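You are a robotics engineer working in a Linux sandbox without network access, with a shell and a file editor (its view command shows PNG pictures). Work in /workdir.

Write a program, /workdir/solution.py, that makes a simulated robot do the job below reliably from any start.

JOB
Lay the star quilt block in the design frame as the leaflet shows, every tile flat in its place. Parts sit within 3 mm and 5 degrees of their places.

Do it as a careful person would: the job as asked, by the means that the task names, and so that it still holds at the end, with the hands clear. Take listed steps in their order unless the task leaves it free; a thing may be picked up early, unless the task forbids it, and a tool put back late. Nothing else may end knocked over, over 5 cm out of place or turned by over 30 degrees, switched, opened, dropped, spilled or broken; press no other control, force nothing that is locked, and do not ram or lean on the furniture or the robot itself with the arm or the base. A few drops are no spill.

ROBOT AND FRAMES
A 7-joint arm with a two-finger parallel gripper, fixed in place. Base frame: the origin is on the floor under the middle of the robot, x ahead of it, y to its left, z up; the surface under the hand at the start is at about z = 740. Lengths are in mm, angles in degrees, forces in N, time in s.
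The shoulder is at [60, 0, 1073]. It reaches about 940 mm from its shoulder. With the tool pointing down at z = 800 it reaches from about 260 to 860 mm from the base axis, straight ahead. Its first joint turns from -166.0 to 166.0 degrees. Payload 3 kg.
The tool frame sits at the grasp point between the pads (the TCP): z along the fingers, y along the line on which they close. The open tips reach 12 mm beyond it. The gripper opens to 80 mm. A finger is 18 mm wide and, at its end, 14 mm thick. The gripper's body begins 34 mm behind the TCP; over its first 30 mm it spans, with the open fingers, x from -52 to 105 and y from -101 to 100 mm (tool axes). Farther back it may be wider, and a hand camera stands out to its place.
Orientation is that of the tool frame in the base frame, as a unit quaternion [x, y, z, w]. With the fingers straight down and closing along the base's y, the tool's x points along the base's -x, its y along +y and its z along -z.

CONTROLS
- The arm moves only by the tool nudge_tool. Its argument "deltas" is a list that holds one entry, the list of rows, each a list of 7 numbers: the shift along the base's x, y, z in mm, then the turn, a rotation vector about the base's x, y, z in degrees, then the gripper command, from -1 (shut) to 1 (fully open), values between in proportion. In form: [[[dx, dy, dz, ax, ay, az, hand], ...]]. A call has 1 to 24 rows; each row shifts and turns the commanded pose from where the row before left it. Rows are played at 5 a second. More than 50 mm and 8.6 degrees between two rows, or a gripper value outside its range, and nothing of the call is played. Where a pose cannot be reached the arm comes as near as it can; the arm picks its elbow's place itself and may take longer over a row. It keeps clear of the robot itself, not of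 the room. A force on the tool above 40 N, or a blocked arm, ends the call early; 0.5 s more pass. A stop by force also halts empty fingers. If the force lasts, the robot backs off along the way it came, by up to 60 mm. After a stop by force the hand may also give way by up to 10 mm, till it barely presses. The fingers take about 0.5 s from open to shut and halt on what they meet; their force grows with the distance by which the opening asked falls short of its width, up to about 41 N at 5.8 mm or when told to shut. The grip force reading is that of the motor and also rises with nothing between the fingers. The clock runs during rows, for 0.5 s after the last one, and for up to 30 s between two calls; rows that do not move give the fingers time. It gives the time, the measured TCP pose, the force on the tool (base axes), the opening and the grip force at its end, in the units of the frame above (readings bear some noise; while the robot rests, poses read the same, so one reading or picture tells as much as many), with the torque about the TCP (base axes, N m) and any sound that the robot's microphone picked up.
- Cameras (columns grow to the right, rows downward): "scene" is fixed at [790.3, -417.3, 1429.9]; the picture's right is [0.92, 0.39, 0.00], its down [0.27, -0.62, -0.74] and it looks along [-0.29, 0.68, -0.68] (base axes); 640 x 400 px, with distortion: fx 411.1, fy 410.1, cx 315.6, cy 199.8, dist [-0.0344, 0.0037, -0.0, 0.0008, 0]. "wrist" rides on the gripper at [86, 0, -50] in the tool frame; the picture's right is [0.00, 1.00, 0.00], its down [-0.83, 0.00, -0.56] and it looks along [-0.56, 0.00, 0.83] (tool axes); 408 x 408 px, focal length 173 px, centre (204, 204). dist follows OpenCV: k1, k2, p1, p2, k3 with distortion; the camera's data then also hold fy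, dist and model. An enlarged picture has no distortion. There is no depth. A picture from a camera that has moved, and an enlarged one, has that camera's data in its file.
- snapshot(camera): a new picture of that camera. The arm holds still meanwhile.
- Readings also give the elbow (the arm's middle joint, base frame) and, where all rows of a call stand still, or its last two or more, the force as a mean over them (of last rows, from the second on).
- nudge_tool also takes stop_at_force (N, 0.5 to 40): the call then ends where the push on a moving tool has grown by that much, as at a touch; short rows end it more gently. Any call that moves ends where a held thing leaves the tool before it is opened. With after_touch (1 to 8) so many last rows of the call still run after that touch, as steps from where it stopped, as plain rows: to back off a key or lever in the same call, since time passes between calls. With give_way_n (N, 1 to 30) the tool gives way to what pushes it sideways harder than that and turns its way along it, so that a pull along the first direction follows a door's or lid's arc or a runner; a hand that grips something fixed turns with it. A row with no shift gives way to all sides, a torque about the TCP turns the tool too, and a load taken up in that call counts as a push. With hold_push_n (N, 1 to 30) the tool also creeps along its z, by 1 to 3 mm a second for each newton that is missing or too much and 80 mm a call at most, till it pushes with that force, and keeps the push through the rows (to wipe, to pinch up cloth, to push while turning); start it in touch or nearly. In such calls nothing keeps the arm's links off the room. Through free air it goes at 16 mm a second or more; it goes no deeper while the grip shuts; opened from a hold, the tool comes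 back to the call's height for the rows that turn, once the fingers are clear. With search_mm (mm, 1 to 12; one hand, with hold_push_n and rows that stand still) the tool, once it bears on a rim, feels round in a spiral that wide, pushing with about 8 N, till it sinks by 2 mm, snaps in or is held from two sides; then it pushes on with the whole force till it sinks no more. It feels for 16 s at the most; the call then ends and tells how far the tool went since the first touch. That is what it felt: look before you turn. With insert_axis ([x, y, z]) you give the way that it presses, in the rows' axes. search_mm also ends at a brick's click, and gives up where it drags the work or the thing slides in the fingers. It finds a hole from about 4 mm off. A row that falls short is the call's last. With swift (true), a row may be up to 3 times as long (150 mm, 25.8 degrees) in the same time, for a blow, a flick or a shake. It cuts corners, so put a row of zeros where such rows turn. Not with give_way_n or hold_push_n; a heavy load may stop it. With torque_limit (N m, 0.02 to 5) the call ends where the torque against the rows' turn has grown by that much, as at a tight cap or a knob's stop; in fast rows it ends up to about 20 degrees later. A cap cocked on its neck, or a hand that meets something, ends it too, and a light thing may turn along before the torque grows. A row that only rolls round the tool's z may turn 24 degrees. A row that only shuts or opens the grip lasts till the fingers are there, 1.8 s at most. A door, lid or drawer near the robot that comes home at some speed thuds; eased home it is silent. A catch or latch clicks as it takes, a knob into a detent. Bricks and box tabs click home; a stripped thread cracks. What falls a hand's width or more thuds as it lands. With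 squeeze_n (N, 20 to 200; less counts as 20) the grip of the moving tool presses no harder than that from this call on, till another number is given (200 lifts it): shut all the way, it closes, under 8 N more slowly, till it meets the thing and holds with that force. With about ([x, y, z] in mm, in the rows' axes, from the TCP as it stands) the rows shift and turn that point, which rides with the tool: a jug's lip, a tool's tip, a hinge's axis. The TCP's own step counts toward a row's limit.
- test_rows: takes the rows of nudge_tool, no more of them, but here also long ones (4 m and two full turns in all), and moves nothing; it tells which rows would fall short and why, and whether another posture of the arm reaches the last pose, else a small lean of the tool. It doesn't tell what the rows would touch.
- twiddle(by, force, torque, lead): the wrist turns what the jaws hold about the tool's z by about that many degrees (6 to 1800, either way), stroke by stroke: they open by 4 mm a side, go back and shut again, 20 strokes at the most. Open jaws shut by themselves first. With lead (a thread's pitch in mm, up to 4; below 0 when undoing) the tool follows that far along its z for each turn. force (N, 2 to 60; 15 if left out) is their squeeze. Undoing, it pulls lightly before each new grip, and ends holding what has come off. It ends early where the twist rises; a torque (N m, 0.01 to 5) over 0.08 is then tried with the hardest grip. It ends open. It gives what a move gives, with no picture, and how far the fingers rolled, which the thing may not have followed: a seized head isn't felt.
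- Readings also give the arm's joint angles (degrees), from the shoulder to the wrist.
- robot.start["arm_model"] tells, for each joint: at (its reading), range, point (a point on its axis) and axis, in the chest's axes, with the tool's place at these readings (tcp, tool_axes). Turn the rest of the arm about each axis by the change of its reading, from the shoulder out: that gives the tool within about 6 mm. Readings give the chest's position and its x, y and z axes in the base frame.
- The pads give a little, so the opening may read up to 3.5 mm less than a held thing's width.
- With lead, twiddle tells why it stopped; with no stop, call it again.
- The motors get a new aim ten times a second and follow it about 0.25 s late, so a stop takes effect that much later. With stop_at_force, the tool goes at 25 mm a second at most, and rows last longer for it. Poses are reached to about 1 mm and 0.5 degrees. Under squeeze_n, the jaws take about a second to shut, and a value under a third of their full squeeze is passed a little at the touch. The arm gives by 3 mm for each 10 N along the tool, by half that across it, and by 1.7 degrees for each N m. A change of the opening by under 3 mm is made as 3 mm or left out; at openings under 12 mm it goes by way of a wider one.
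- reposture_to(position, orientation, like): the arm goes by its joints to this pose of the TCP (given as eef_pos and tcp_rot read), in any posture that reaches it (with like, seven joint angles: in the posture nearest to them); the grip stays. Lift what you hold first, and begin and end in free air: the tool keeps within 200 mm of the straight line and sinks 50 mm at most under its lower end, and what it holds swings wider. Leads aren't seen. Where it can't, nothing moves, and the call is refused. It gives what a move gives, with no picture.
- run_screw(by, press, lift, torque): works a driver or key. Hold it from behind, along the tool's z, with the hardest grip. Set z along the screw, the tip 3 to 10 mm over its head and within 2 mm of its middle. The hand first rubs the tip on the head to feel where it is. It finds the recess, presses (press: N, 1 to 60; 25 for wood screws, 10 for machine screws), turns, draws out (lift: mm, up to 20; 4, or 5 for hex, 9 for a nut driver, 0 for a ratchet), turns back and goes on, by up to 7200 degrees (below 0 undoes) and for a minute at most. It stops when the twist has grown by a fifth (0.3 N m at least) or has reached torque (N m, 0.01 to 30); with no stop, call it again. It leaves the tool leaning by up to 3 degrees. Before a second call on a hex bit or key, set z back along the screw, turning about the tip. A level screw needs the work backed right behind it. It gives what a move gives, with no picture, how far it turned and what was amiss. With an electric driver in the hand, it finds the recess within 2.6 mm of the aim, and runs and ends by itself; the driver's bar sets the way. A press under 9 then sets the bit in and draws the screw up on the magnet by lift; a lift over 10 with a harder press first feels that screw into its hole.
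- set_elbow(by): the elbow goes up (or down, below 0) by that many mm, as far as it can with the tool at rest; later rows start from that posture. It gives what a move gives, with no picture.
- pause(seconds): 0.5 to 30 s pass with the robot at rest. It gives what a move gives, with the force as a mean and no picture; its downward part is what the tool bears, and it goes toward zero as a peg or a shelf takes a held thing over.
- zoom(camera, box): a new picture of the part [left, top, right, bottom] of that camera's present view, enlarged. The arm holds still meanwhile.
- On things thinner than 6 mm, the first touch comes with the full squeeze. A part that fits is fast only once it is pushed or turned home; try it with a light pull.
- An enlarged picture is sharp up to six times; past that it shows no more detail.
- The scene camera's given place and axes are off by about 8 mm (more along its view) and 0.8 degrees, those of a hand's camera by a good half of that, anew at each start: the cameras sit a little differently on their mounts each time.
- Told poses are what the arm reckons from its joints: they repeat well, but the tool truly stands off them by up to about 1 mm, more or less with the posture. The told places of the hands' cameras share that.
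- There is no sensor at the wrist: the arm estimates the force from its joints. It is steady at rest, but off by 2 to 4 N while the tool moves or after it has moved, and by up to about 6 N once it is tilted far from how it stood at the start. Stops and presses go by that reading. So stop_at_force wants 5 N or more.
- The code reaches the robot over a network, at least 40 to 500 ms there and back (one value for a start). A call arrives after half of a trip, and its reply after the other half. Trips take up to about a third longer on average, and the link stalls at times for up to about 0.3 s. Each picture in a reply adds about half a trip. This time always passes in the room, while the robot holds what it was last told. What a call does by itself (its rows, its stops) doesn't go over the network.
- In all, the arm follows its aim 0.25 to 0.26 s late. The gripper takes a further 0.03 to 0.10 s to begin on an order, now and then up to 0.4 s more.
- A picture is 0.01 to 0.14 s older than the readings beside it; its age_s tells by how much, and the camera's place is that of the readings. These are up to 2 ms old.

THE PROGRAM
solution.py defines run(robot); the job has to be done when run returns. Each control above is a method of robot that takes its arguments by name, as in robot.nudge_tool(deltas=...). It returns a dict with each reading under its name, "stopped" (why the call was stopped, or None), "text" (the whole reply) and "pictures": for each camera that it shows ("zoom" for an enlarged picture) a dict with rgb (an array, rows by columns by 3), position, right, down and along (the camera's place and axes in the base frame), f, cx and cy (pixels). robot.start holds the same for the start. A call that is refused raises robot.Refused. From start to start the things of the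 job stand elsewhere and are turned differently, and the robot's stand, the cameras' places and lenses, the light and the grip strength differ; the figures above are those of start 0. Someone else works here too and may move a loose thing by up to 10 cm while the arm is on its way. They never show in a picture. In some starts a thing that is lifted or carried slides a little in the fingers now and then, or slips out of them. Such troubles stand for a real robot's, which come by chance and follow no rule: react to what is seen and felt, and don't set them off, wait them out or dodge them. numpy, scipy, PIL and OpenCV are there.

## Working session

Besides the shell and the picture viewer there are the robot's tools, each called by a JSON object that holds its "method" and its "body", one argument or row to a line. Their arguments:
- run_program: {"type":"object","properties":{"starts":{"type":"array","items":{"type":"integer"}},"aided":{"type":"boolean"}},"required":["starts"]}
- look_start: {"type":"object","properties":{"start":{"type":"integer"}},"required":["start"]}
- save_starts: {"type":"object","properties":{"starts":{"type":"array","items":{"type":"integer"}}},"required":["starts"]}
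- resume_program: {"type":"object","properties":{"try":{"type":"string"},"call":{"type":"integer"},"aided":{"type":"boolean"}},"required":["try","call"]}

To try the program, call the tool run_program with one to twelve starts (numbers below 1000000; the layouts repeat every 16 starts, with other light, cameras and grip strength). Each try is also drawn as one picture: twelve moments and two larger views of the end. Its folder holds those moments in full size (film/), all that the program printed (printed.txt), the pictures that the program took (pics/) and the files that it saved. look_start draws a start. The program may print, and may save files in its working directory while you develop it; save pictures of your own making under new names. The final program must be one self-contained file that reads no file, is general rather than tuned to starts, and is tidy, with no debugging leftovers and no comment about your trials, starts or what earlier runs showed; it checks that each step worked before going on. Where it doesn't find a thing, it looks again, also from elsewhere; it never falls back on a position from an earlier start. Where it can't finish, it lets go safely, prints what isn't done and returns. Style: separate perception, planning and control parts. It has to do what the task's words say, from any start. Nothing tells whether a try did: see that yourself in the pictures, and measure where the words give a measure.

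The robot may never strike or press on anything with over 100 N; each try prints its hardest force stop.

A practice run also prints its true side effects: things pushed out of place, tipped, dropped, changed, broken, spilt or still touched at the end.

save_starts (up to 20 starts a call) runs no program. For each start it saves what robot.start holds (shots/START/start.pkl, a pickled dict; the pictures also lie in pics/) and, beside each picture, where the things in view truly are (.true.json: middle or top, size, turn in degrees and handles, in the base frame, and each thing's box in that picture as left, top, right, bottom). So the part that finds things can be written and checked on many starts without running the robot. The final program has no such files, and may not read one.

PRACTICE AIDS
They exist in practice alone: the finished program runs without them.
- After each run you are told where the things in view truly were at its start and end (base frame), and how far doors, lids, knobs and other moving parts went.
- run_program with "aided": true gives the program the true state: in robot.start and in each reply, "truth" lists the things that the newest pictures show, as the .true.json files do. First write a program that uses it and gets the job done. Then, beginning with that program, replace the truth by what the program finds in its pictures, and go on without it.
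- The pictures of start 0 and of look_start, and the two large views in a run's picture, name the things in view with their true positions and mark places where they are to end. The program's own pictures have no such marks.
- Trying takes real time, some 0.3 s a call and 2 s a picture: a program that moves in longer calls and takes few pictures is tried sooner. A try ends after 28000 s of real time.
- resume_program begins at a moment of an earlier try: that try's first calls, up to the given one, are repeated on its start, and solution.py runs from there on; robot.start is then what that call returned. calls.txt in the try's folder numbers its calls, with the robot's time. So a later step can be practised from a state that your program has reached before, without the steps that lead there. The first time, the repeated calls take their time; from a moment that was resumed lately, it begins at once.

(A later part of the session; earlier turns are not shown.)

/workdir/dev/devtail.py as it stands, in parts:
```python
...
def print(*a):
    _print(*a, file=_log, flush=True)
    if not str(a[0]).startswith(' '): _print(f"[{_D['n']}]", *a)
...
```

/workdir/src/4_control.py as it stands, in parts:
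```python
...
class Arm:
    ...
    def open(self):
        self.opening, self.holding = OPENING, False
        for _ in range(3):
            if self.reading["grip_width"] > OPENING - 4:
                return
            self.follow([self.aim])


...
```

View /workdir/runs/016_start211/film.png

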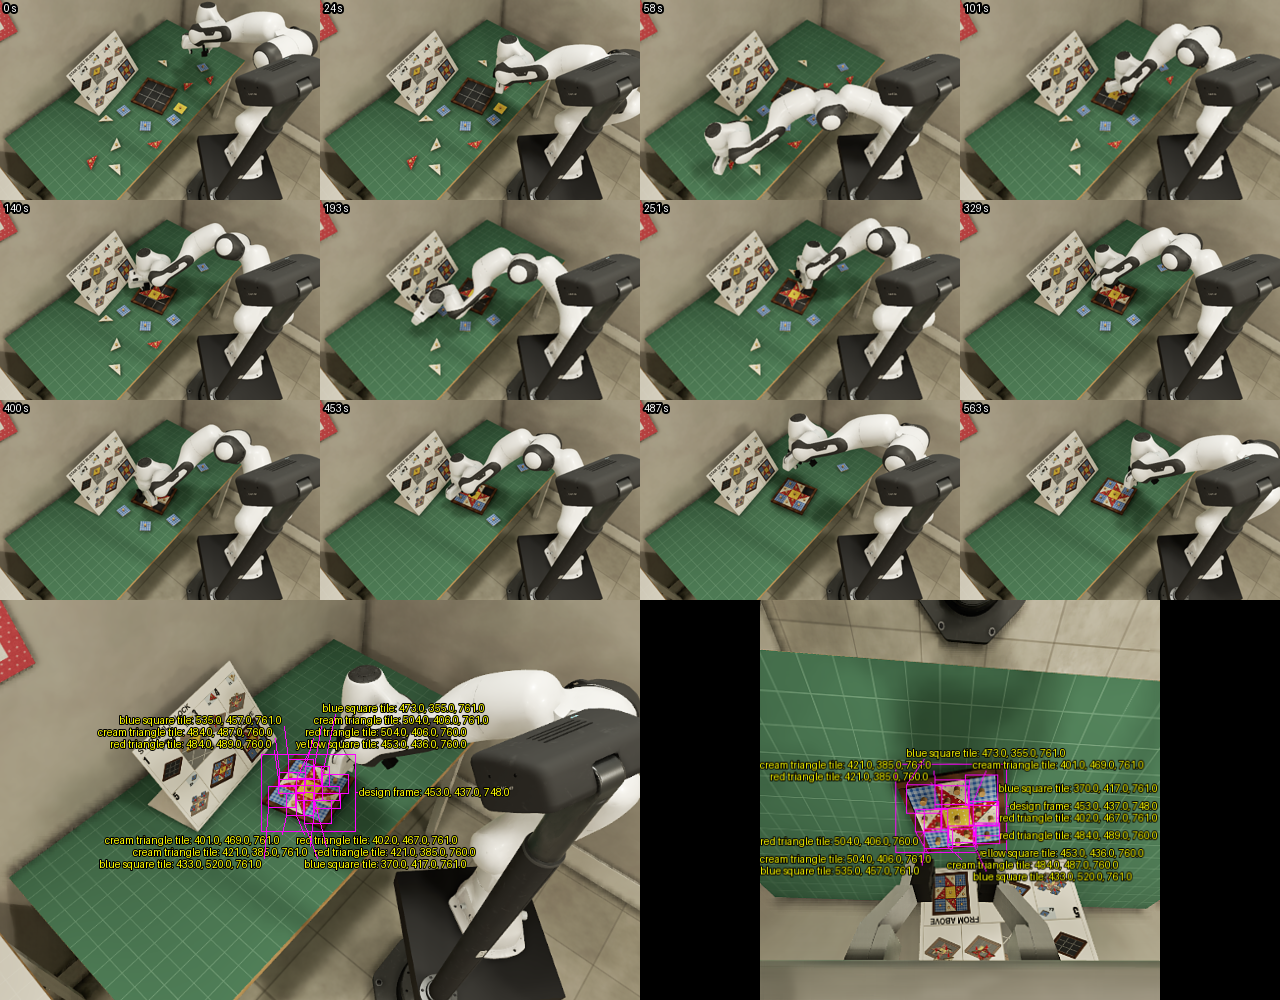

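{"method": "run_program", "body": {
  "starts": [300,301,302,303,304,305,306,307,308,309,310,311]
}}

```text
start 300: the program ran to its end; ended at 398 s after 301 calls; force stops 0; side effects: none; picture: runs/017_start300/film.png
truly, at the start (base frame, mm): design frame middle [604.0, 275.0, 748.0], turned -48.0 degrees; yellow square tile middle [515.0, 133.0, 751.0], turned -129.0 degrees; red triangle tile middle [397.0, 362.0, 751.0], turned 71.0 degrees; red triangle tile middle [684.0, 129.0, 751.0], turned 141.0 degrees; red triangle tile middle [221.0, 492.0, 751.0], turned -17.0 degrees; red triangle tile middle [860.0, -36.0, 751.0], turned 77.0 degrees; cream triangle tile middle [812.0, 194.0, 751.0], turned -132.0 degrees; cream triangle tile middle [523.0, 520.0, 751.0], turned -124.0 degrees; cream triangle tile middle [426.0, 486.0, 751.0], turned -171.0 degrees; cream triangle tile middle [490.0, 626.0, 751.0], turned -79.0 degrees; blue square tile middle [212.0, 625.0, 751.0], turned 73.0 degrees; blue square tile middle [754.0, 73.0, 751.0], turned -157.0 degrees; blue square tile middle [315.0, 415.0, 751.0], turned 62.0 degrees; blue square tile middle [896.0, 83.0, 751.0], turned 179.0 degrees
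truly, at the end (base frame, mm): design frame middle [604.0, 275.0, 748.0], turned -48.0 degrees; yellow square tile middle [604.0, 275.0, 760.0], turned -138.0 degrees; red triangle tile middle [644.0, 231.0, 760.0], turned -138.0 degrees; red triangle tile middle [560.0, 235.0, 760.0], turned 132.0 degrees; red triangle tile middle [648.0, 315.0, 761.0], turned -48.0 degrees; red triangle tile middle [565.0, 319.0, 760.0], turned 42.0 degrees; cream triangle tile middle [564.0, 320.0, 761.0], turned -138.0 degrees; cream triangle tile middle [650.0, 315.0, 760.0], turned 132.0 degrees; cream triangle tile middle [644.0, 231.0, 760.0], turned 42.0 degrees; cream triangle tile middle [560.0, 235.0, 761.0], turned -48.0 degrees; blue square tile middle [688.0, 270.0, 761.0], turned 42.0 degrees; blue square tile middle [520.0, 279.0, 761.0], turned -138.0 degrees; blue square tile middle [600.0, 190.0, 761.0], turned 42.0 degrees; blue square tile middle [609.0, 360.0, 761.0], turned -138.0 degrees
The star quilt block is laid.

start 301: the program ran to its end; ended at 445 s after 377 calls; force stops 0; side effects: none; picture: runs/017_start301/film.png
truly, at the start (base frame, mm): design frame middle [398.0, 432.0, 748.0], turned -39.0 degrees; yellow square tile middle [569.0, 283.0, 751.0], turned 32.0 degrees; red triangle tile middle [225.0, 271.0, 751.0], turned -135.0 degrees; red triangle tile middle [711.0, 184.0, 751.0], turned 93.0 degrees; red triangle tile middle [201.0, 711.0, 751.0], turned 13.0 degrees; red triangle tile middle [529.0, 28.0, 751.0], turned -55.0 degrees; cream triangle tile middle [530.0, 158.0, 751.0], turned 59.0 degrees; cream triangle tile middle [279.0, 559.0, 751.0], turned 114.0 degrees; cream triangle tile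 middle [74.0, 500.0, 751.0], turned -42.0 degrees; cream triangle tile middle [28.0, 732.0, 751.0], turned 43.0 degrees; blue square tile middle [330.0, 193.0, 751.0], turned -113.0 degrees; blue square tile middle [472.0, 235.0, 751.0], turned 162.0 degrees; blue square tile middle [158.0, 613.0, 751.0], turned 171.0 degrees; blue square tile middle [661.0, -49.0, 751.0], turned 121.0 degrees
truly, at the end (base frame, mm): design frame middle [398.0, 432.0, 748.0], turned -39.0 degrees; yellow square tile middle [398.0, 431.0, 761.0], turned 51.0 degrees; red triangle tile middle [360.0, 386.0, 760.0], turned 140.0 degrees; red triangle tile middle [351.0, 469.0, 760.0], turned 51.0 degrees; red triangle tile middle [444.0, 395.0, 761.0], turned -129.0 degrees; red triangle tile middle [435.0, 478.0, 760.0], turned -39.0 degrees; cream triangle tile middle [444.0, 393.0, 761.0], turned 51.0 degrees; cream triangle tile middle [352.0, 469.0, 761.0], turned -129.0 degrees; cream triangle tile middle [359.0, 385.0, 761.0], turned -39.0 degrees; cream triangle tile middle [436.0, 478.0, 760.0], turned 141.0 degrees; blue square tile middle [482.0, 441.0, 761.0], turned -129.0 degrees; blue square tile middle [388.0, 516.0, 761.0], turned 141.0 degrees; blue square tile middle [313.0, 424.0, 761.0], turned 141.0 degrees; blue square tile middle [406.0, 347.0, 761.0], turned 141.0 degrees; leaflet middle [546.0, 633.0, 873.0], turned -47.0 degrees
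A yellow tile needs another go: the tile slipped out of the fingers.
A red tile needs another go: it has slid too far in the fingers.
A red tile needs another go: it has slid too far in the fingers.
The star quilt block is laid.

start 302: the program ran to its end; ended at 379 s after 301 calls; force stops 0; side effects: none; picture: runs/017_start302/film.png
truly, at the start (base frame, mm): design frame middle [593.0, 527.0, 748.0], turned -48.0 degrees; yellow square tile middle [566.0, 328.0, 751.0], turned -136.0 degrees; red triangle tile middle [326.0, 558.0, 751.0], turned 86.0 degrees; red triangle tile middle [704.0, 188.0, 751.0], turned 125.0 degrees; red triangle tile middle [232.0, 785.0, 751.0], turned -56.0 degrees; red triangle tile middle [813.0, 103.0, 751.0], turned -128.0 degrees; cream triangle tile middle [452.0, 425.0, 751.0], turned 111.0 degrees; cream triangle tile middle [448.0, 801.0, 751.0], turned -20.0 degrees; cream triangle tile middle [368.0, 722.0, 751.0], turned 149.0 degrees; cream triangle tile middle [150.0, 743.0, 751.0], turned -46.0 degrees; blue square tile middle [471.0, 652.0, 751.0], turned 137.0 degrees; blue square tile middle [753.0, 283.0, 751.0], turned -168.0 degrees; blue square tile middle [267.0, 641.0, 751.0], turned -34.0 degrees; blue square tile middle [700.0, 391.0, 751.0], turned -119.0 degrees
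truly, at the end (base frame, mm): design frame middle [593.0, 527.0, 748.0], turned -48.0 degrees; yellow square tile middle [594.0, 527.0, 760.0], turned -139.0 degrees; red triangle tile middle [554.0, 571.0, 760.0], turned 42.0 degrees; red triangle tile middle [550.0, 487.0, 760.0], turned 132.0 degrees; red triangle tile middle [638.0, 568.0, 760.0], turned -48.0 degrees; red triangle tile middle [634.0, 482.0, 760.0], turned -138.0 degrees; cream triangle tile middle [554.0, 573.0, 761.0], turned -138.0 degrees; cream triangle tile middle [549.0, 487.0, 761.0], turned -48.0 degrees; cream triangle tile middle [634.0, 482.0, 761.0], turned 42.0 degrees; cream triangle tile middle [638.0, 568.0, 761.0], turned 132.0 degrees; blue square tile middle [509.0, 532.0, 761.0], turned 132.0 degrees; blue square tile middle [679.0, 523.0, 761.0], turned -138.0 degrees; blue square tile middle [598.0, 613.0, 761.0], turned -48.0 degrees; blue square tile middle [589.0, 442.0, 761.0], turned -138.0 degrees
The star quilt block is laid.

start 303: the program ran to its end; ended at 399 s after 325 calls; force stops 0; side effects: none; picture: runs/017_start303/film.png
truly, at the start (base frame, mm): design frame middle [522.0, 527.0, 748.0], turned -46.0 degrees; yellow square tile middle [692.0, 446.0, 751.0], turned -32.0 degrees; red triangle tile middle [326.0, 594.0, 751.0], turned -148.0 degrees; red triangle tile middle [584.0, 213.0, 751.0], turned -78.0 degrees; red triangle tile middle [168.0, 803.0, 751.0], turned -114.0 degrees; red triangle tile middle [719.0, 125.0, 751.0], turned 47.0 degrees; cream triangle tile middle [634.0, 331.0, 751.0], turned -58.0 degrees; cream triangle tile middle [455.0, 723.0, 751.0], turned 80.0 degrees; cream triangle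 tile middle [287.0, 729.0, 751.0], turned -109.0 degrees; cream triangle tile middle [189.0, 650.0, 751.0], turned -79.0 degrees; blue square tile middle [472.0, 330.0, 751.0], turned 71.0 degrees; blue square tile middle [736.0, 347.0, 751.0], turned 41.0 degrees; blue square tile middle [337.0, 807.0, 751.0], turned 127.0 degrees; blue square tile middle [785.0, 227.0, 751.0], turned 78.0 degrees
truly, at the end (base frame, mm): design frame middle [522.0, 527.0, 748.0], turned -46.0 degrees; yellow square tile middle [523.0, 527.0, 761.0], turned -46.0 degrees; red triangle tile middle [564.0, 484.0, 761.0], turned -136.0 degrees; red triangle tile middle [565.0, 569.0, 761.0], turned -45.0 degrees; red triangle tile middle [481.0, 485.0, 760.0], turned 134.0 degrees; red triangle tile middle [481.0, 569.0, 760.0], turned 45.0 degrees; cream triangle tile middle [565.0, 569.0, 761.0], turned 134.0 degrees; cream triangle tile middle [564.0, 483.0, 761.0], turned 44.0 degrees; cream triangle tile middle [481.0, 570.0, 760.0], turned -135.0 degrees; cream triangle tile middle [480.0, 484.0, 761.0], turned -46.0 degrees; blue square tile middle [607.0, 525.0, 761.0], turned 44.0 degrees; blue square tile middle [438.0, 527.0, 761.0], turned 44.0 degrees; blue square tile middle [522.0, 441.0, 761.0], turned 44.0 degrees; blue square tile middle [524.0, 612.0, 761.0], turned 45.0 degrees
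A cream tile needs another go: it does not seem to lie flat in its place.
The star quilt block is laid.

start 304: the program ran to its end; ended at 286 s after 295 calls; force stops 0; side effects: none; picture: runs/017_start304/film.png
truly, at the start (base frame, mm): design frame middle [483.0, 344.0, 748.0], turned -35.0 degrees; yellow square tile middle [585.0, 99.0, 751.0], turned -154.0 degrees; red triangle tile middle [345.0, 205.0, 751.0], turned 100.0 degrees; red triangle tile middle [672.0, -40.0, 751.0], turned 84.0 degrees; red triangle tile middle [218.0, 518.0, 751.0], turned 45.0 degrees; red triangle tile middle [552.0, -70.0, 751.0], turned 179.0 degrees; cream triangle tile middle [790.0, 199.0, 751.0], turned 167.0 degrees; cream triangle tile middle [412.0, 571.0, 751.0], turned -59.0 degrees; cream triangle tile middle [231.0, 361.0, 751.0], turned -58.0 degrees; cream triangle tile middle [291.0, 560.0, 751.0], turned -145.0 degrees; blue square tile middle [347.0, 450.0, 751.0], turned 143.0 degrees; blue square tile middle [677.0, 286.0, 751.0], turned -80.0 degrees; blue square tile middle [97.0, 572.0, 751.0], turned 111.0 degrees; blue square tile middle [446.0, 104.0, 751.0], turned 22.0 degrees; leaflet middle [707.0, 520.0, 873.0], turned -51.0 degrees
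truly, at the end (base frame, mm): design frame middle [483.0, 344.0, 748.0], turned -35.0 degrees; yellow square tile middle [483.0, 343.0, 760.0], turned -125.0 degrees; red triangle tile middle [533.0, 310.0, 761.0], turned -125.0 degrees; red triangle tile middle [434.0, 377.0, 761.0], turned 55.0 degrees; red triangle tile middle [517.0, 392.0, 761.0], turned -35.0 degrees; red triangle tile middle [448.0, 294.0, 760.0], turned 145.0 degrees; cream triangle tile middle [518.0, 393.0, 761.0], turned 145.0 degrees; cream triangle tile middle [448.0, 294.0, 760.0], turned -35.0 degrees; cream triangle tile middle [532.0, 308.0, 761.0], turned 55.0 degrees; cream triangle tile middle [433.0, 378.0, 761.0], turned -125.0 degrees; blue square tile middle [400.0, 329.0, 761.0], turned 145.0 degrees; blue square tile middle [469.0, 428.0, 761.0], turned -35.0 degrees; blue square tile middle [498.0, 260.0, 761.0], turned 145.0 degrees; blue square tile middle [567.0, 358.0, 761.0], turned -35.0 degrees; leaflet middle [707.0, 520.0, 873.0], turned -51.0 degrees
The star quilt block is laid.

start 305: the program ran to its end; ended at 366 s after 294 calls; force stops 0; side effects: none; picture: runs/017_start305/film.png
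truly, at the start (base frame, mm): design frame middle [546.0, 484.0, 748.0], turned -56.0 degrees; yellow square tile middle [604.0, 270.0, 751.0], turned -9.0 degrees; red triangle tile middle [383.0, 386.0, 751.0], turned 31.0 degrees; red triangle tile middle [677.0, 349.0, 751.0], turned 3.0 degrees; red triangle tile middle [454.0, 733.0, 751.0], turned -59.0 degrees; red triangle tile middle [685.0, 203.0, 751.0], turned 164.0 degrees; cream triangle tile middle [523.0, 210.0, 751.0], turned 160.0 degrees; cream triangle tile middle [231.0, 555.0, 751.0], turned 87.0 degrees; cream triangle tile middle [358.0, 646.0, 751.0], turned 9.0 degrees; cream triangle tile middle [244.0, 685.0, 751.0], turned 133.0 degrees; blue square tile middle [313.0, 763.0, 751.0], turned 24.0 degrees; blue square tile middle [836.0, 292.0, 751.0], turned 116.0 degrees; blue square tile middle [291.0, 482.0, 751.0], turned 56.0 degrees; blue square tile middle [789.0, 115.0, 751.0], turned -35.0 degrees
truly, at the end (base frame, mm): design frame middle [546.0, 484.0, 748.0], turned -56.0 degrees; yellow square tile middle [546.0, 483.0, 760.0], turned -55.0 degrees; red triangle tile middle [596.0, 517.0, 761.0], turned -56.0 degrees; red triangle tile middle [512.0, 533.0, 761.0], turned 34.0 degrees; red triangle tile middle [581.0, 434.0, 760.0], turned -146.0 degrees; red triangle tile middle [497.0, 450.0, 760.0], turned 125.0 degrees; cream triangle tile middle [512.0, 533.0, 760.0], turned -146.0 degrees; cream triangle tile middle [597.0, 517.0, 761.0], turned 125.0 degrees; cream triangle tile middle [580.0, 434.0, 760.0], turned 34.0 degrees; cream triangle tile middle [497.0, 450.0, 760.0], turned -55.0 degrees; blue square tile middle [531.0, 401.0, 761.0], turned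 35.0 degrees; blue square tile middle [463.0, 499.0, 761.0], turned 125.0 degrees; blue square tile middle [561.0, 567.0, 761.0], turned 34.0 degrees; blue square tile middle [630.0, 468.0, 761.0], turned -56.0 degrees
The star quilt block is laid.

start 306: the program ran to its end; ended at 335 s after 292 calls; force stops 0; side effects: none; picture: runs/017_start306/film.png
truly, at the start (base frame, mm): design frame middle [452.0, 426.0, 748.0], turned -53.0 degrees; yellow square tile middle [510.0, 237.0, 751.0], turned 143.0 degrees; red triangle tile middle [185.0, 623.0, 751.0], turned 122.0 degrees; red triangle tile middle [755.0, 335.0, 751.0], turned 69.0 degrees; red triangle tile middle [156.0, 734.0, 751.0], turned -104.0 degrees; red triangle tile middle [532.0, 133.0, 751.0], turned 161.0 degrees; cream triangle tile middle [673.0, 381.0, 751.0], turned -147.0 degrees; cream triangle tile middle [319.0, 755.0, 751.0], turned 169.0 degrees; cream triangle tile middle [258.0, 496.0, 751.0], turned -41.0 degrees; cream triangle tile middle [61.0, 636.0, 751.0], turned 0.0 degrees; blue square tile middle [410.0, 628.0, 751.0], turned -44.0 degrees; blue square tile middle [622.0, 223.0, 751.0], turned -147.0 degrees; blue square tile middle [294.0, 345.0, 751.0], turned -127.0 degrees; blue square tile middle [762.0, 83.0, 751.0], turned -109.0 degrees
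truly, at the end (base frame, mm): design frame middle [452.0, 426.0, 748.0], turned -53.0 degrees; yellow square tile middle [452.0, 426.0, 761.0], turned 127.0 degrees; red triangle tile middle [404.0, 391.0, 760.0], turned 127.0 degrees; red triangle tile middle [500.0, 463.0, 761.0], turned -53.0 degrees; red triangle tile middle [487.0, 378.0, 761.0], turned -143.0 degrees; red triangle tile middle [416.0, 474.0, 761.0], turned 37.0 degrees; cream triangle tile middle [417.0, 475.0, 761.0], turned -143.0 degrees; cream triangle tile middle [501.0, 463.0, 761.0], turned 127.0 degrees; cream triangle tile middle [403.0, 391.0, 760.0], turned -53.0 degrees; cream triangle tile middle [488.0, 378.0, 761.0], turned 36.0 degrees; blue square tile middle [465.0, 511.0, 761.0], turned -53.0 degrees; blue square tile middle [368.0, 439.0, 761.0], turned -143.0 degrees; blue square tile middle [536.0, 415.0, 761.0], turned -143.0 degrees; blue square tile middle [440.0, 343.0, 761.0], turned -143.0 degrees
The star quilt block is laid.

start 307: the program ran to its end; ended at 312 s after 305 calls; force stops 0; side effects: none; picture: runs/017_start307/film.png
truly, at the start (base frame, mm): design frame middle [453.0, 437.0, 748.0], turned -122.0 degrees; yellow square tile middle [348.0, 292.0, 751.0], turned 51.0 degrees; red triangle tile middle [141.0, 455.0, 751.0], turned -36.0 degrees; red triangle tile middle [505.0, 218.0, 751.0], turned 178.0 degrees; red triangle tile middle [46.0, 771.0, 751.0], turned -153.0 degrees; red triangle tile middle [548.0, 62.0, 751.0], turned -160.0 degrees; cream triangle tile middle [717.0, 366.0, 751.0], turned 89.0 degrees; cream triangle tile middle [291.0, 723.0, 751.0], turned 135.0 degrees; cream triangle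 tile middle [142.0, 674.0, 751.0], turned 22.0 degrees; cream triangle tile middle [-2.0, 667.0, 751.0], turned 92.0 degrees; blue square tile middle [355.0, 624.0, 751.0], turned 130.0 degrees; blue square tile middle [272.0, 340.0, 751.0], turned 126.0 degrees; blue square tile middle [243.0, 501.0, 751.0], turned 174.0 degrees; blue square tile middle [664.0, 102.0, 751.0], turned -160.0 degrees; leaflet middle [559.0, 726.0, 873.0], turned -34.0 degrees
truly, at the end (base frame, mm): design frame middle [453.0, 437.0, 748.0], turned -122.0 degrees; yellow square tile middle [453.0, 437.0, 761.0], turned 59.0 degrees; red triangle tile middle [483.0, 488.0, 761.0], turned -32.0 degrees; red triangle tile middle [421.0, 386.0, 760.0], turned 148.0 degrees; red triangle tile middle [402.0, 468.0, 761.0], turned 58.0 degrees; red triangle tile middle [504.0, 405.0, 761.0], turned -121.0 degrees; cream triangle tile middle [504.0, 405.0, 761.0], turned 59.0 degrees; cream triangle tile middle [484.0, 488.0, 761.0], turned 148.0 degrees; cream triangle tile middle [421.0, 385.0, 760.0], turned -32.0 degrees; cream triangle tile middle [401.0, 469.0, 761.0], turned -122.0 degrees; blue square tile middle [535.0, 456.0, 761.0], turned 148.0 degrees; blue square tile middle [472.0, 354.0, 761.0], turned 148.0 degrees; blue square tile middle [433.0, 519.0, 761.0], turned 148.0 degrees; blue square tile middle [370.0, 416.0, 761.0], turned -122.0 degrees
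The star quilt block is laid.

start 308: the program ran to its end; ended at 315 s after 295 calls; force stops 0; side effects: none; picture: runs/017_start308/film.png
truly, at the start (base frame, mm): design frame middle [594.0, 468.0, 748.0], turned -135.0 degrees; yellow square tile middle [853.0, 159.0, 751.0], turned 49.0 degrees; red triangle tile middle [318.0, 736.0, 751.0], turned 72.0 degrees; red triangle tile middle [678.0, 268.0, 751.0], turned -126.0 degrees; red triangle tile middle [236.0, 818.0, 751.0], turned -21.0 degrees; red triangle tile middle [737.0, 359.0, 751.0], turned -98.0 degrees; cream triangle tile middle [523.0, 266.0, 751.0], turned -14.0 degrees; cream triangle tile middle [442.0, 379.0, 751.0], turned 53.0 degrees; cream triangle tile middle [253.0, 657.0, 751.0], turned 152.0 degrees; cream triangle tile middle [133.0, 738.0, 751.0], turned 128.0 degrees; blue square tile middle [457.0, 724.0, 751.0], turned 64.0 degrees; blue square tile middle [835.0, 317.0, 751.0], turned 100.0 degrees; blue square tile middle [337.0, 505.0, 751.0], turned 47.0 degrees; blue square tile middle [732.0, 170.0, 751.0], turned 67.0 degrees
truly, at the end (base frame, mm): design frame middle [594.0, 468.0, 748.0], turned -135.0 degrees; yellow square tile middle [594.0, 468.0, 760.0], turned 45.0 degrees; red triangle tile middle [552.0, 510.0, 760.0], turned 45.0 degrees; red triangle tile middle [551.0, 427.0, 760.0], turned 134.0 degrees; red triangle tile middle [636.0, 510.0, 760.0], turned -45.0 degrees; red triangle tile middle [636.0, 426.0, 760.0], turned -135.0 degrees; cream triangle tile middle [636.0, 511.0, 760.0], turned 135.0 degrees; cream triangle tile middle [550.0, 426.0, 760.0], turned -45.0 degrees; cream triangle tile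 middle [636.0, 425.0, 760.0], turned 45.0 degrees; cream triangle tile middle [552.0, 510.0, 760.0], turned -135.0 degrees; blue square tile middle [509.0, 469.0, 761.0], turned 45.0 degrees; blue square tile middle [594.0, 383.0, 761.0], turned 45.0 degrees; blue square tile middle [679.0, 468.0, 761.0], turned 45.0 degrees; blue square tile middle [594.0, 552.0, 761.0], turned 45.0 degrees
The star quilt block is laid.

start 309: the program ran to its end; ended at 535 s after 326 calls; force stops 0; side effects: none; picture: runs/017_start309/film.png
truly, at the start (base frame, mm): design frame middle [572.0, 533.0, 748.0], turned 30.0 degrees; yellow square tile middle [736.0, 431.0, 751.0], turned 35.0 degrees; red triangle tile middle [407.0, 424.0, 751.0], turned 179.0 degrees; red triangle tile middle [795.0, 157.0, 751.0], turned 112.0 degrees; red triangle tile middle [318.0, 705.0, 751.0], turned 109.0 degrees; red triangle tile middle [926.0, 113.0, 751.0], turned 25.0 degrees; cream triangle tile middle [704.0, 208.0, 751.0], turned 81.0 degrees; cream triangle tile middle [410.0, 650.0, 751.0], turned -106.0 degrees; cream triangle tile middle [483.0, 356.0, 751.0], turned 140.0 degrees; cream triangle tile middle [188.0, 708.0, 751.0], turned -57.0 degrees; blue square tile middle [457.0, 738.0, 751.0], turned 134.0 degrees; blue square tile middle [780.0, 282.0, 751.0], turned 121.0 degrees; blue square tile middle [296.0, 514.0, 751.0], turned 170.0 degrees; blue square tile middle [663.0, 304.0, 751.0], turned 149.0 degrees
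truly, at the end (base frame, mm): design frame middle [572.0, 533.0, 748.0], turned 30.0 degrees; yellow square tile middle [572.0, 533.0, 760.0], turned 29.0 degrees; red triangle tile middle [623.0, 563.0, 761.0], turned -60.0 degrees; red triangle tile middle [520.0, 504.0, 760.0], turned 119.0 degrees; red triangle tile middle [602.0, 482.0, 760.0], turned -150.0 degrees; red triangle tile middle [542.0, 584.0, 760.0], turned 29.0 degrees; cream triangle tile middle [602.0, 480.0, 760.0], turned 29.0 degrees; cream triangle tile middle [542.0, 585.0, 761.0], turned -150.0 degrees; cream triangle tile middle [625.0, 563.0, 761.0], turned 119.0 degrees; cream triangle tile middle [519.0, 503.0, 761.0], turned -60.0 degrees; blue square tile middle [491.0, 556.0, 761.0], turned 120.0 degrees; blue square tile middle [550.0, 452.0, 761.0], turned 119.0 degrees; blue square tile middle [595.0, 616.0, 761.0], turned -151.0 degrees; blue square tile middle [654.0, 511.0, 761.0], turned 119.0 degrees
A cream tile needs another go: it is not where it was seen.
A cream tile needs another go: the tile slipped out of the fingers.
The star quilt block is laid.

start 310: the program ran to its end; ended at 363 s after 294 calls; force stops 0; side effects: none; picture: runs/017_start310/film.png
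truly, at the start (base frame, mm): design frame middle [613.0, 418.0, 748.0], turned -35.0 degrees; yellow square tile middle [839.0, 290.0, 751.0], turned -4.0 degrees; red triangle tile middle [350.0, 388.0, 751.0], turned 166.0 degrees; red triangle tile middle [819.0, 55.0, 751.0], turned -144.0 degrees; red triangle tile middle [302.0, 726.0, 751.0], turned -161.0 degrees; red triangle tile middle [738.0, 208.0, 751.0], turned 117.0 degrees; cream triangle tile middle [660.0, 117.0, 751.0], turned -62.0 degrees; cream triangle tile middle [513.0, 611.0, 751.0], turned 126.0 degrees; cream triangle tile middle [391.0, 644.0, 751.0], turned 110.0 degrees; cream triangle tile middle [284.0, 520.0, 751.0], turned 37.0 degrees; blue square tile middle [423.0, 506.0, 751.0], turned 50.0 degrees; blue square tile middle [922.0, 218.0, 751.0], turned 130.0 degrees; blue square tile middle [513.0, 221.0, 751.0], turned -13.0 degrees; blue square tile middle [943.0, 48.0, 751.0], turned -80.0 degrees
truly, at the end (base frame, mm): design frame middle [613.0, 418.0, 748.0], turned -35.0 degrees; yellow square tile middle [612.0, 418.0, 760.0], turned -35.0 degrees; red triangle tile middle [646.0, 467.0, 760.0], turned -35.0 degrees; red triangle tile middle [661.0, 383.0, 761.0], turned -125.0 degrees; red triangle tile middle [579.0, 369.0, 760.0], turned 145.0 degrees; red triangle tile middle [564.0, 452.0, 760.0], turned 55.0 degrees; cream triangle tile middle [578.0, 368.0, 761.0], turned -35.0 degrees; cream triangle tile middle [563.0, 453.0, 760.0], turned -125.0 degrees; cream triangle tile middle [662.0, 383.0, 761.0], turned 55.0 degrees; cream triangle tile middle [648.0, 468.0, 761.0], turned 145.0 degrees; blue square tile middle [598.0, 502.0, 761.0],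 turned -35.0 degrees; blue square tile middle [530.0, 404.0, 761.0], turned 145.0 degrees; blue square tile middle [696.0, 433.0, 761.0], turned -35.0 degrees; blue square tile middle [627.0, 334.0, 761.0], turned -35.0 degrees
The star quilt block is laid.

start 311: the program ran to its end; ended at 373 s after 308 calls; force stops 0; side effects: none; picture: runs/017_start311/film.png
truly, at the start (base frame, mm): design frame middle [711.0, 146.0, 748.0], turned -90.0 degrees; yellow square tile middle [675.0, -36.0, 751.0], turned 61.0 degrees; red triangle tile middle [517.0, 262.0, 751.0], turned 26.0 degrees; red triangle tile middle [703.0, -208.0, 751.0], turned -96.0 degrees; red triangle tile middle [604.0, 572.0, 751.0], turned -121.0 degrees; red triangle tile middle [613.0, -210.0, 751.0], turned -23.0 degrees; cream triangle tile middle [527.0, 100.0, 751.0], turned 47.0 degrees; cream triangle tile middle [852.0, 305.0, 751.0], turned -13.0 degrees; cream triangle tile middle [817.0, 420.0, 751.0], turned 89.0 degrees; cream triangle tile middle [649.0, 464.0, 751.0], turned 150.0 degrees; blue square tile middle [691.0, 323.0, 751.0], turned -115.0 degrees; blue square tile middle [825.0, -139.0, 751.0], turned 77.0 degrees; blue square tile middle [549.0, 449.0, 751.0], turned 100.0 degrees; blue square tile middle [797.0, -28.0, 751.0], turned -50.0 degrees
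truly, at the end (base frame, mm): design frame middle [711.0, 146.0, 748.0], turned -90.0 degrees; yellow square tile middle [711.0, 145.0, 760.0], turned 89.0 degrees; red triangle tile middle [652.0, 146.0, 761.0], turned 90.0 degrees; red triangle tile middle [771.0, 145.0, 760.0], turned -90.0 degrees; red triangle tile middle [712.0, 86.0, 761.0], turned 180.0 degrees; red triangle tile middle [711.0, 206.0, 761.0], turned 0.0 degrees; cream triangle tile middle [650.0, 147.0, 761.0], turned -90.0 degrees; cream triangle tile middle [711.0, 85.0, 761.0], turned 0.0 degrees; cream triangle tile middle [772.0, 146.0, 761.0], turned 90.0 degrees; cream triangle tile middle [712.0, 206.0, 760.0], turned 179.0 degrees; blue square tile middle [651.0, 86.0, 761.0], turned -90.0 degrees; blue square tile middle [771.0, 205.0, 761.0], turned 89.0 degrees; blue square tile middle [771.0, 85.0, 761.0], turned 90.0 degrees; blue square tile middle [652.0, 207.0, 761.0], turned -90.0 degrees
A cream tile needs another go: it is not where it was seen.
The star quilt block is laid.
```

```bash
cd /workdir && mkdir -p dev && cat > dev/ends.txt <<'E'
300 604 275 -48 | 604 275 760 -138 | 644 231 760 -138;560 235 760 132;648 315 761 -48;565 319 760 42 | 564 320 761 -138;650 315 760 132;644 231 760 42;560 235 761 -48 | 688 270 761 42;520 279 761 -138;600 190 761 42;609 360 761 -138
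301 398 432 -39 | 398 431 761 51 | 360 386 760 140;351 469 760 51;444 395 761 -129;435 478 760 -39 | 444 393 761 51;352 469 761 -129;359 385 761 -39;436 478 760 141 | 482 441 761 -129;388 516 761 141;313 424 761 141;406 347 761 141
302 593 527 -48 | 594 527 760 -139 | 554 571 760 42;550 487 760 132;638 568 760 -48;634 482 760 -138 | 554 573 761 -138;549 487 761 -48;634 482 761 42;638 568 761 132 | 509 532 761 132;679 523 761 -138;598 613 761 -48;589 442 761 -138
303 522 527 -46 | 523 527 761 -46 | 564 484 761 -136;565 569 761 -45;481 485 760 134;481 569 760 45 | 565 569 761 134;564 483 761 44;481 570 760 -135;480 484 761 -46 | 607 525 761 44;438 527 761 44;522 441 761 44;524 612 761 45
304 483 344 -35 | 483 343 760 -125 | 533 310 761 -125;434 377 761 55;517 392 761 -35;448 294 760 145 | 518 393 761 145;448 294 760 -35;532 308 761 55;433 378 761 -125 | 400 329 761 145;469 428 761 -35;498 260 761 145;567 358 761 -35
305 546 484 -56 | 546 483 760 -55 | 596 517 761 -56;512 533 761 34;581 434 760 -146;497 450 760 125 | 512 533 760 -146;597 517 761 125;580 434 760 34;497 450 760 -55 | 531 401 761 35;463 499 761 125;561 567 761 34;630 468 761 -56
306 452 426 -53 | 452 426 761 127 | 404 391 760 127;500 463 761 -53;487 378 761 -143;416 474 761 37 | 417 475 761 -143;501 463 761 127;403 391 760 -53;488 378 761 36 | 465 511 761 -53;368 439 761 -143;536 415 761 -143;440 343 761 -143
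307 453 437 -122 | 453 437 761 59 | 483 488 761 -32;421 386 760 148;402 468 761 58;504 405 761 -121 | 504 405 761 59;484 488 761 148;421 385 760 -32;401 469 761 -122 | 535 456 761 148;472 354 761 148;433 519 761 148;370 416 761 -122
308 594 468 -135 | 594 468 760 45 | 552 510 760 45;551 427 760 134;636 510 760 -45;636 426 760 -135 | 636 511 760 135;550 426 760 -45;636 425 760 45;552 510 760 -135 | 509 469 761 45;594 383 761 45;679 468 761 45;594 552 761 45
309 572 533 30 | 572 533 760 29 | 623 563 761 -60;520 504 760 119;602 482 760 -150;542 584 760 29 | 602 480 760 29;542 585 761 -150;625 563 761 119;519 503 761 -60 | 491 556 761 120;550 452 761 119;595 616 761 -151;654 511 761 119
310 613 418 -35 | 612 418 760 -35 | 646 467 760 -35;661 383 761 -125;579 369 760 145;564 452 760 55 | 578 368 761 -35;563 453 760 -125;662 383 761 55;648 468 761 145 | 598 502 761 -35;530 404 761 145;696 433 761 -35;627 334 761 -35
311 711 146 -90 | 711 145 760 89 | 652 146 761 90;771 145 760 -90;712 86 761 180;711 206 761 0 | 650 147 761 -90;711 85 761 0;772 146 761 90;712 206 760 179 | 651 86 761 -90;771 205 761 89;771 85 761 90;652 207 761 -90
E
cat > dev/ends.py <<'E'
import numpy as np
def rot(a): a=np.radians(a); return np.array([[np.cos(a),-np.sin(a)],[np.sin(a),np.cos(a)]])
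for l in open('dev/ends.txt'):
    p=l.split('|'); s,fx,fy,fa=map(float,p[0].split())
    places=[[((0,0),0,90)],[(rot(90*q)@[0,60],90*q,360) for q in range(4)],[(rot(90*q)@[0,60],90*q+180,360) for q in range(4)],[(rot(90*q)@[60,60],0,90) for q in range(4)]]
    D=[];A=[];Z=[];ok=True
    for part,pl in zip(p[1:],places):
        used=set()
        for t in part.split(';'):
            x,y,z,a=map(float,t.split()); loc=rot(-fa)@[x-fx,y-fy]
            i=int(np.argmin([np.linalg.norm(loc-q[0]) for q in pl])); used.add(i)
            D.append(np.linalg.norm(loc-pl[i][0])); per=pl[i][2]; A.append(abs((a-fa-pl[i][1]+per/2)%per-per/2)); Z.append(z)
        ok&=len(used)==len(pl)
    print(int(s),'all places',ok,'max off %.1f mm %.0f deg z %d-%d'%(max(D),max(A),min(Z),max(Z)))
E
python3 dev/ends.py; python3 - <<'E'
from PIL import Image
import glob
ims=[]
for s in range(300,312):
    im=Image.open(f'/workdir/runs/017_start{s}/film.png'); 
    f=sorted(glob.glob(f'/workdir/runs/017_start{s}/pics/*wrist*.png'))
    ims.append(Image.open(f[-1]).convert('RGB').resize((408,408)))
W=Image.new('RGB',(408*4,408*3))
for i,im in enumerate(ims): W.paste(im,(408*(i%4),408*(i//4)))
W.save('/tmp/ends.png')
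E
ls runs/017_start300 runs/017_start300/film
```

```text
300 all places True max off 1.4 mm 0 deg z 760-761
301 all places True max off 1.4 mm 1 deg z 760-761
302 all places True max off 1.8 mm 1 deg z 760-761
303 all places True max off 2.2 mm 1 deg z 760-761
304 all places True max off 1.6 mm 0 deg z 760-761
305 all places True max off 1.5 mm 1 deg z 760-761
306 all places True max off 1.5 mm 1 deg z 760-761
307 all places True max off 1.9 mm 1 deg z 760-761
308 all places True max off 1.6 mm 1 deg z 760-761
309 all places True max off 1.5 mm 1 deg z 760-761
310 all places True max off 1.4 mm 0 deg z 760-761
311 all places True max off 1.4 mm 1 deg z 760-761
runs/017_start300:
calls.txt
film
film.png
pics
printed.txt
solution.py

runs/017_start300/film:
00_0s.png
01_22s.png
02_44s.png
03_72s.png
04_95s.png
05_124s.png
06_150s.png
07_202s.png
08_246s.png
09_320s.png
10_356s.png
11_398s.png
```

View /tmp/ends.png

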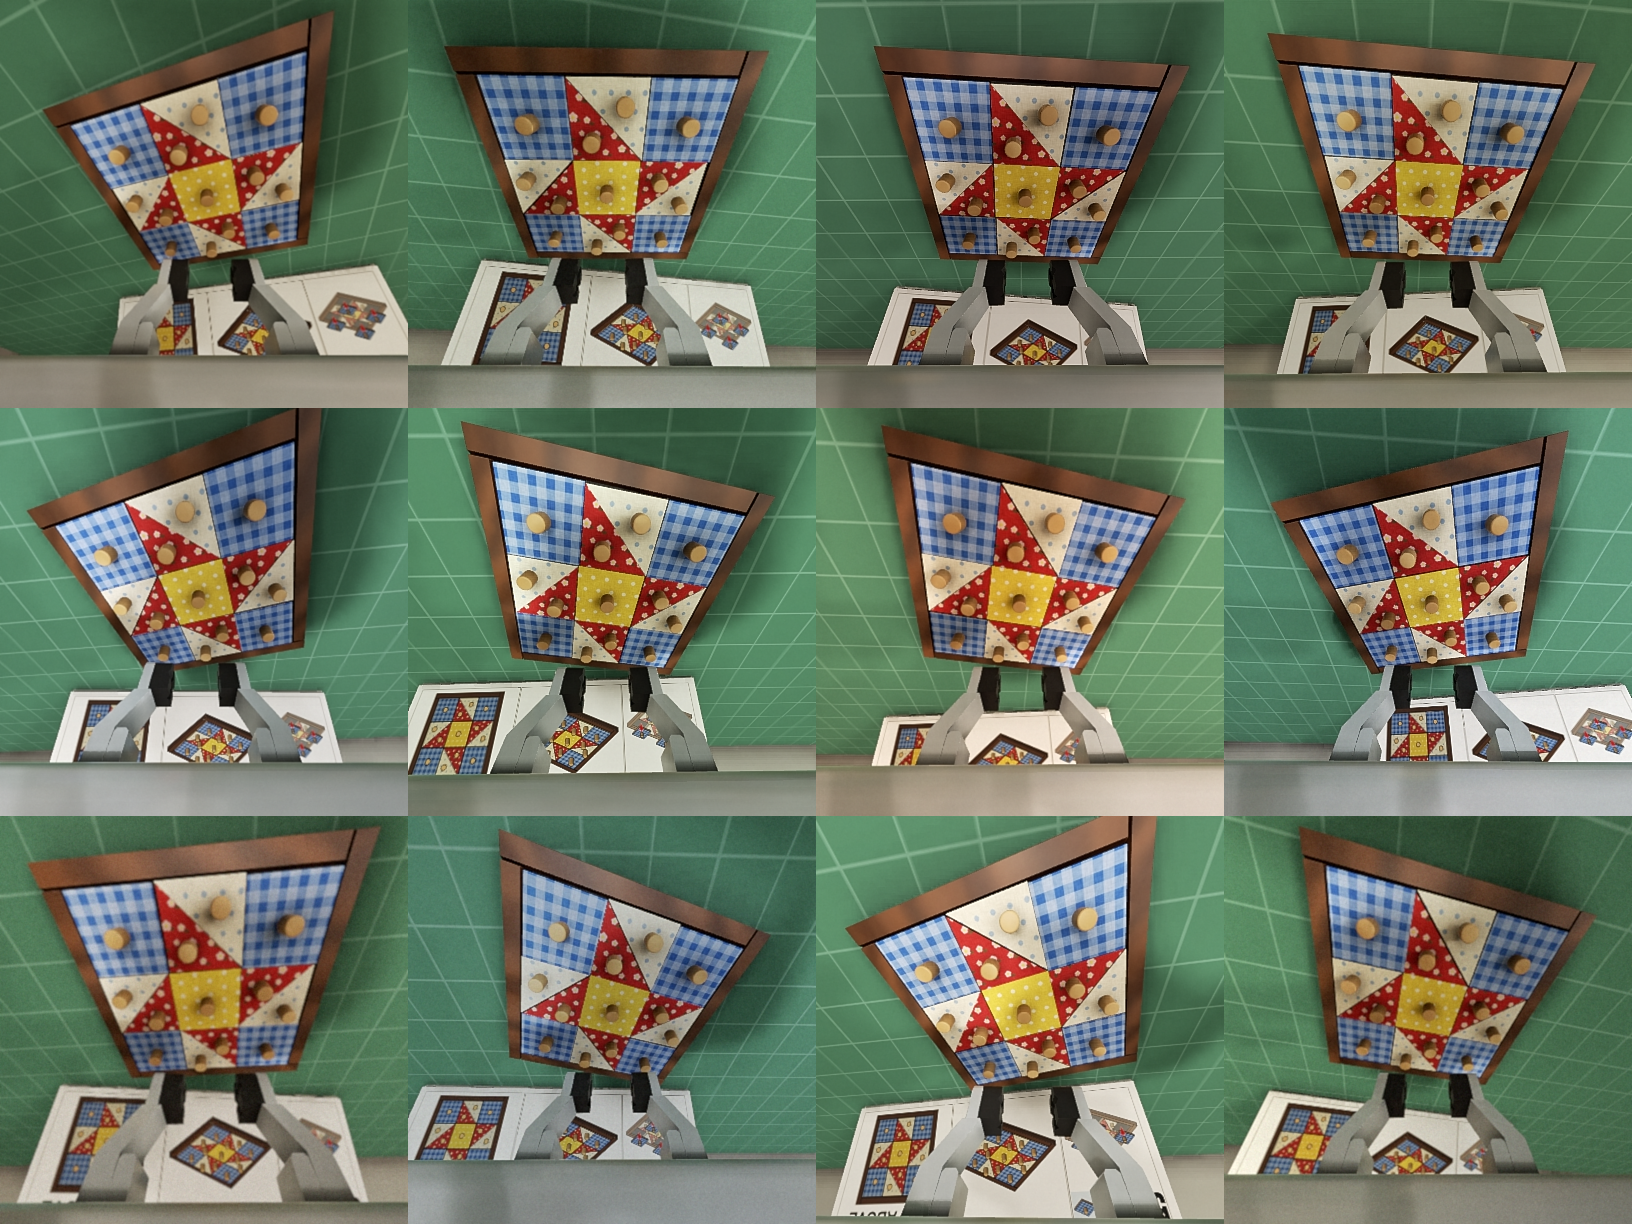

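```bash
cd /workdir && for s in 301 303 309 311; do echo == $s; cat runs/017_start$s/printed.txt; grep -c . runs/017_start$s/calls.txt; done; head -30 runs/017_start303/calls.txt | cut -c1-200; ls runs/017_start303/pics | head
```

```text
== 301
A yellow tile needs another go: the tile slipped out of the fingers.
A red tile needs another go: it has slid too far in the fingers.
A red tile needs another go: it has slid too far in the fingers.
The star quilt block is laid.
377
== 303
A cream tile needs another go: it does not seem to lie flat in its place.
The star quilt block is laid.
325
== 309
A cream tile needs another go: it is not where it was seen.
A cream tile needs another go: the tile slipped out of the fingers.
The star quilt block is laid.
326
== 311
A cream tile needs another go: it is not where it was seen.
The star quilt block is laid.
308
1 0.1 s snapshot
2 4.2 s nudge_tool
3 4.3 s snapshot
4 7.4 s nudge_tool
5 7.5 s snapshot
6 10.4 s nudge_tool
7 10.6 s snapshot
8 13.5 s nudge_tool
9 13.7 s snapshot
10 16.5 s nudge_tool
11 16.7 s snapshot
12 17.5 s snapshot
13 21.0 s snapshot
14 26.5 s nudge_tool
15 26.7 s snapshot
16 28.4 s nudge_tool
17 30.1 s nudge_tool
18 31.2 s nudge_tool
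19 31.4 s snapshot
20 31.6 s zoom
21 33.1 s nudge_tool
22 34.8 s nudge_tool
23 35.0 s snapshot
24 35.3 s zoom
25 37.3 s nudge_tool
26 37.5 s snapshot
27 37.8 s zoom
28 39.6 s nudge_tool
29 40.7 s nudge_tool
30 41.9 s nudge_tool
000_scene.json
000_scene.png
000_wrist.json
000_wrist.png
001_scene.json
001_scene.png
003_wrist.json
003_wrist.png
006_wrist.json
006_wrist.png
```

```bash
cd /workdir && cat dev/an16.py; for s in 303 309 311; do echo == $s; python3 - <<E
import re
L=[l.split() for l in open('runs/017_start$s/calls.txt')]
print(' '.join((l[0]+':' if int(l[0])%10==0 else '')+l[3][0] for l in L))
E
done; ls runs/017_start311/pics | grep png | tr '\n' ' '
```

```text
from rp import *
run=sys.argv[1]; pm=picmap(run); a,b=int(sys.argv[2]),int(sys.argv[3])
fs=[f for n,f in pm.items() if a<=n<=b]; print([ (n,os.path.basename(f)) for n,f in pm.items() if a<=n<=b])
sheet(fs,'/tmp/a.png',4,400)
== 303
s n s n s n s n s 10:n s s s n s n n n s 20:z n n s z n s z n n 30:n s z s n s n n n s 40:z n n s z n s z n n 50:n s z s n s n n n s 60:z n n s z n s z n n 70:n s z s n s n n n s 80:z n n s z n s z n n 90:n s z s n s s n s s 100:n s s n n s n n n s 110:z n n s z n s z n n 120:n s z s n s n n n s 130:z n n s z n s z n n 140:n s z s n s n n n s 150:z n n s z n s z n s 160:z n n n s z s n s n 170:n n s z n n s z n s 180:z n n n s z s n s n 190:n n s z n n s z n s 200:z n s z n n n n s z 210:n n n n s z n n n n 220:s z s n s z n s z s 230:n s n n n s z n n s 240:z n s z n n n s z s 250:n s n n n s z n n s 260:z n s z n n n s z s 270:n s n n n s z n n s 280:z n s z n n n s z s 290:n s n n n s z n n s 300:z n s z n n n s z n 310:s z z z z z z z z z 320:z z z z n n
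== 309
s n s n s n s n s 10:n s s s n s n n n s 20:z n n s z n s z n n 30:n s z s n s n n n s 40:z n n s z n s z n n 50:n s z s n s n n n s 60:z n n s z n s z n n 70:n s z s n s n n n s 80:z n n s z n s z n n 90:n s z s n s n n n s 100:z n n n s z n s z n 110:n n s z s n s n n n 120:s z n n s z n s z n 130:n n s z s n s n s z 140:n s n s n n s z s n 150:s n n n s z n n s z 160:n s z n n n s z s n 170:s n n n s z n n s n 180:s z n s z n s n n n 190:s z n n s z n n s z 200:n s z n n n s z s n 210:s n s n n n s z n n 220:s z n s z n n n s z 230:s n s n n n s z n n 240:s z n s z n n n s z 250:s n s n n n s z n n 260:s z n s z n n n s z 270:s n s n n n s z n n 280:s z n s z n n n s z 290:s n s n n n s z n n 300:s z n s z n n n s z 310:n s z z z z z z z z 320:z z z z z n n
== 311
s n s n s n s n s 10:n s s s n s n n n s 20:z n n s z n s z n n 30:n s z s n s n s n n 40:n s z n n s z n s z 50:n n n s z s n s n n 60:n s z n n s z n s z 70:n n n s z s n s n n 80:n s z n n s z n s z 90:n n n s z s n s n n 100:n s z n n s z n s z 110:n n n s z s n s n n 120:n s z n n s z n s z 130:n n n s z s n s n n 140:n s z n n s z n s z 150:n n n s z s n s n n 160:n s z n n s z n s z 170:n s z n n n s z s n 180:s n s n s z n s n n 190:s z s n s n n n s z 200:n n s z n s z n n n 210:s z s n s n n n s z 220:n n s z n s z n n n 230:s z s n s n n n s z 240:n n s z n s z n n n 250:s z s n s n n n s z 260:n n s z n s z n n n 270:s z s n s n n n s z 280:n n s z n s z n n n 290:s z n s z z z z z z 300:z z z z z z z n n
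000_scene.png 000_wrist.png 001_scene.png 003_wrist.png 006_wrist.png 009_wrist.png 011_wrist.png 014_scene.png 015_scene.png 016_scene.png 019_wrist.png 023_wrist.png 024_zoom.png 028_wrist.png 029_zoom.png 031_wrist.png 032_zoom.png 037_wrist.png 038_zoom.png 039_scene.png 042_wrist.png 044_wrist.png 049_wrist.png 050_zoom.png 054_wrist.png 055_zoom.png 057_wrist.png 058_zoom.png 063_wrist.png 064_zoom.png 065_scene.png 068_wrist.png 072_wrist.png 074_zoom.png 077_wrist.png 078_zoom.png 081_wrist.png 082_zoom.png 086_wrist.png 087_zoom.png 088_scene.png 091_wrist.png 095_wrist.png 097_zoom.png 100_wrist.png 101_zoom.png 104_wrist.png 105_zoom.png 109_wrist.png 110_zoom.png 111_scene.png 113_wrist.png 118_wrist.png 119_zoom.png 123_wrist.png 124_zoom.png 126_wrist.png 127_zoom.png 132_wrist.png 133_zoom.png 134_scene.png 136_wrist.png 141_wrist.png 142_zoom.png 145_wrist.png 146_zoom.png 149_wrist.png 150_zoom.png 154_wrist.png 155_zoom.png 156_scene.png 158_wrist.png 163_wrist.png 164_zoom.png 167_wrist.png 168_zoom.png 170_wrist.png 171_zoom.png 176_wrist.png 177_zoom.png 178_scene.png 180_wrist.png 185_wrist.png 186_zoom.png 189_wrist.png 190_zoom.png 192_wrist.png 193_zoom.png 195_wrist.png 196_zoom.png 201_wrist.png 202_zoom.png 203_scene.png 205_wrist.png 208_wrist.png 210_wrist.png 211_zoom.png 213_wrist.png 217_wrist.png 218_zoom.png 219_scene.png 221_wrist.png 225_wrist.png 226_zoom.png 230_wrist.png 231_zoom.png 233_wrist.png 234_zoom.png 238_wrist.png 239_zoom.png 240_scene.png 242_wrist.png 246_wrist.png 247_zoom.png 250_wrist.png 251_zoom.png 254_wrist.png 255_zoom.png 259_wrist.png 260_zoom.png 261_scene.png 263_wrist.png 267_wrist.png 268_zoom.png 271_wrist.png 272_zoom.png 275_wrist.png 276_zoom.png 280_wrist.png 281_zoom.png 282_scene.png 284_wrist.png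 288_wrist.png 289_zoom.png 292_wrist.png 293_zoom.png 295_wrist.png 296_zoom.png 301_wrist.png 302_zoom.png 303_scene.png 305_wrist.png 309_wrist.png 310_zoom.png 313_wrist.png 314_zoom.png 317_wrist.png 318_zoom.png 322_wrist.png 323_zoom.png 325_wrist.png 326_zoom.png 327_zoom.png 328_zoom.png 329_zoom.png 330_zoom.png 331_zoom.png 332_zoom.png 333_zoom.png 334_zoom.png 335_zoom.png 336_zoom.png 337_zoom.png 338_zoom.png 
```

```bash
cd /workdir/dev && python3 an16.py ../runs/017_start311 177 192 && cp /tmp/a.png /tmp/a311.png; python3 an16.py ../runs/017_start309 133 149 && cp /tmp/a.png /tmp/a309.png; python3 an16.py ../runs/017_start303 200 230 && cp /tmp/a.png /tmp/a303.png
```

```text
[(177, '202_zoom.png'), (178, '203_scene.png'), (180, '205_wrist.png'), (182, '208_wrist.png'), (184, '210_wrist.png'), (185, '211_zoom.png'), (187, '213_wrist.png'), (190, '217_wrist.png'), (191, '218_zoom.png'), (192, '219_scene.png')]
[(133, '155_zoom.png'), (134, '156_scene.png'), (136, '158_wrist.png'), (138, '160_wrist.png'), (139, '161_zoom.png'), (141, '164_wrist.png'), (143, '166_wrist.png'), (146, '170_wrist.png'), (147, '171_zoom.png'), (148, '172_scene.png')]
[(200, '225_zoom.png'), (202, '227_wrist.png'), (203, '228_zoom.png'), (208, '233_wrist.png'), (209, '234_zoom.png'), (214, '240_wrist.png'), (215, '241_zoom.png'), (220, '246_wrist.png'), (221, '247_zoom.png'), (222, '248_scene.png'), (224, '250_wrist.png'), (225, '251_zoom.png'), (227, '253_wrist.png'), (228, '254_zoom.png'), (229, '255_scene.png')]
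```

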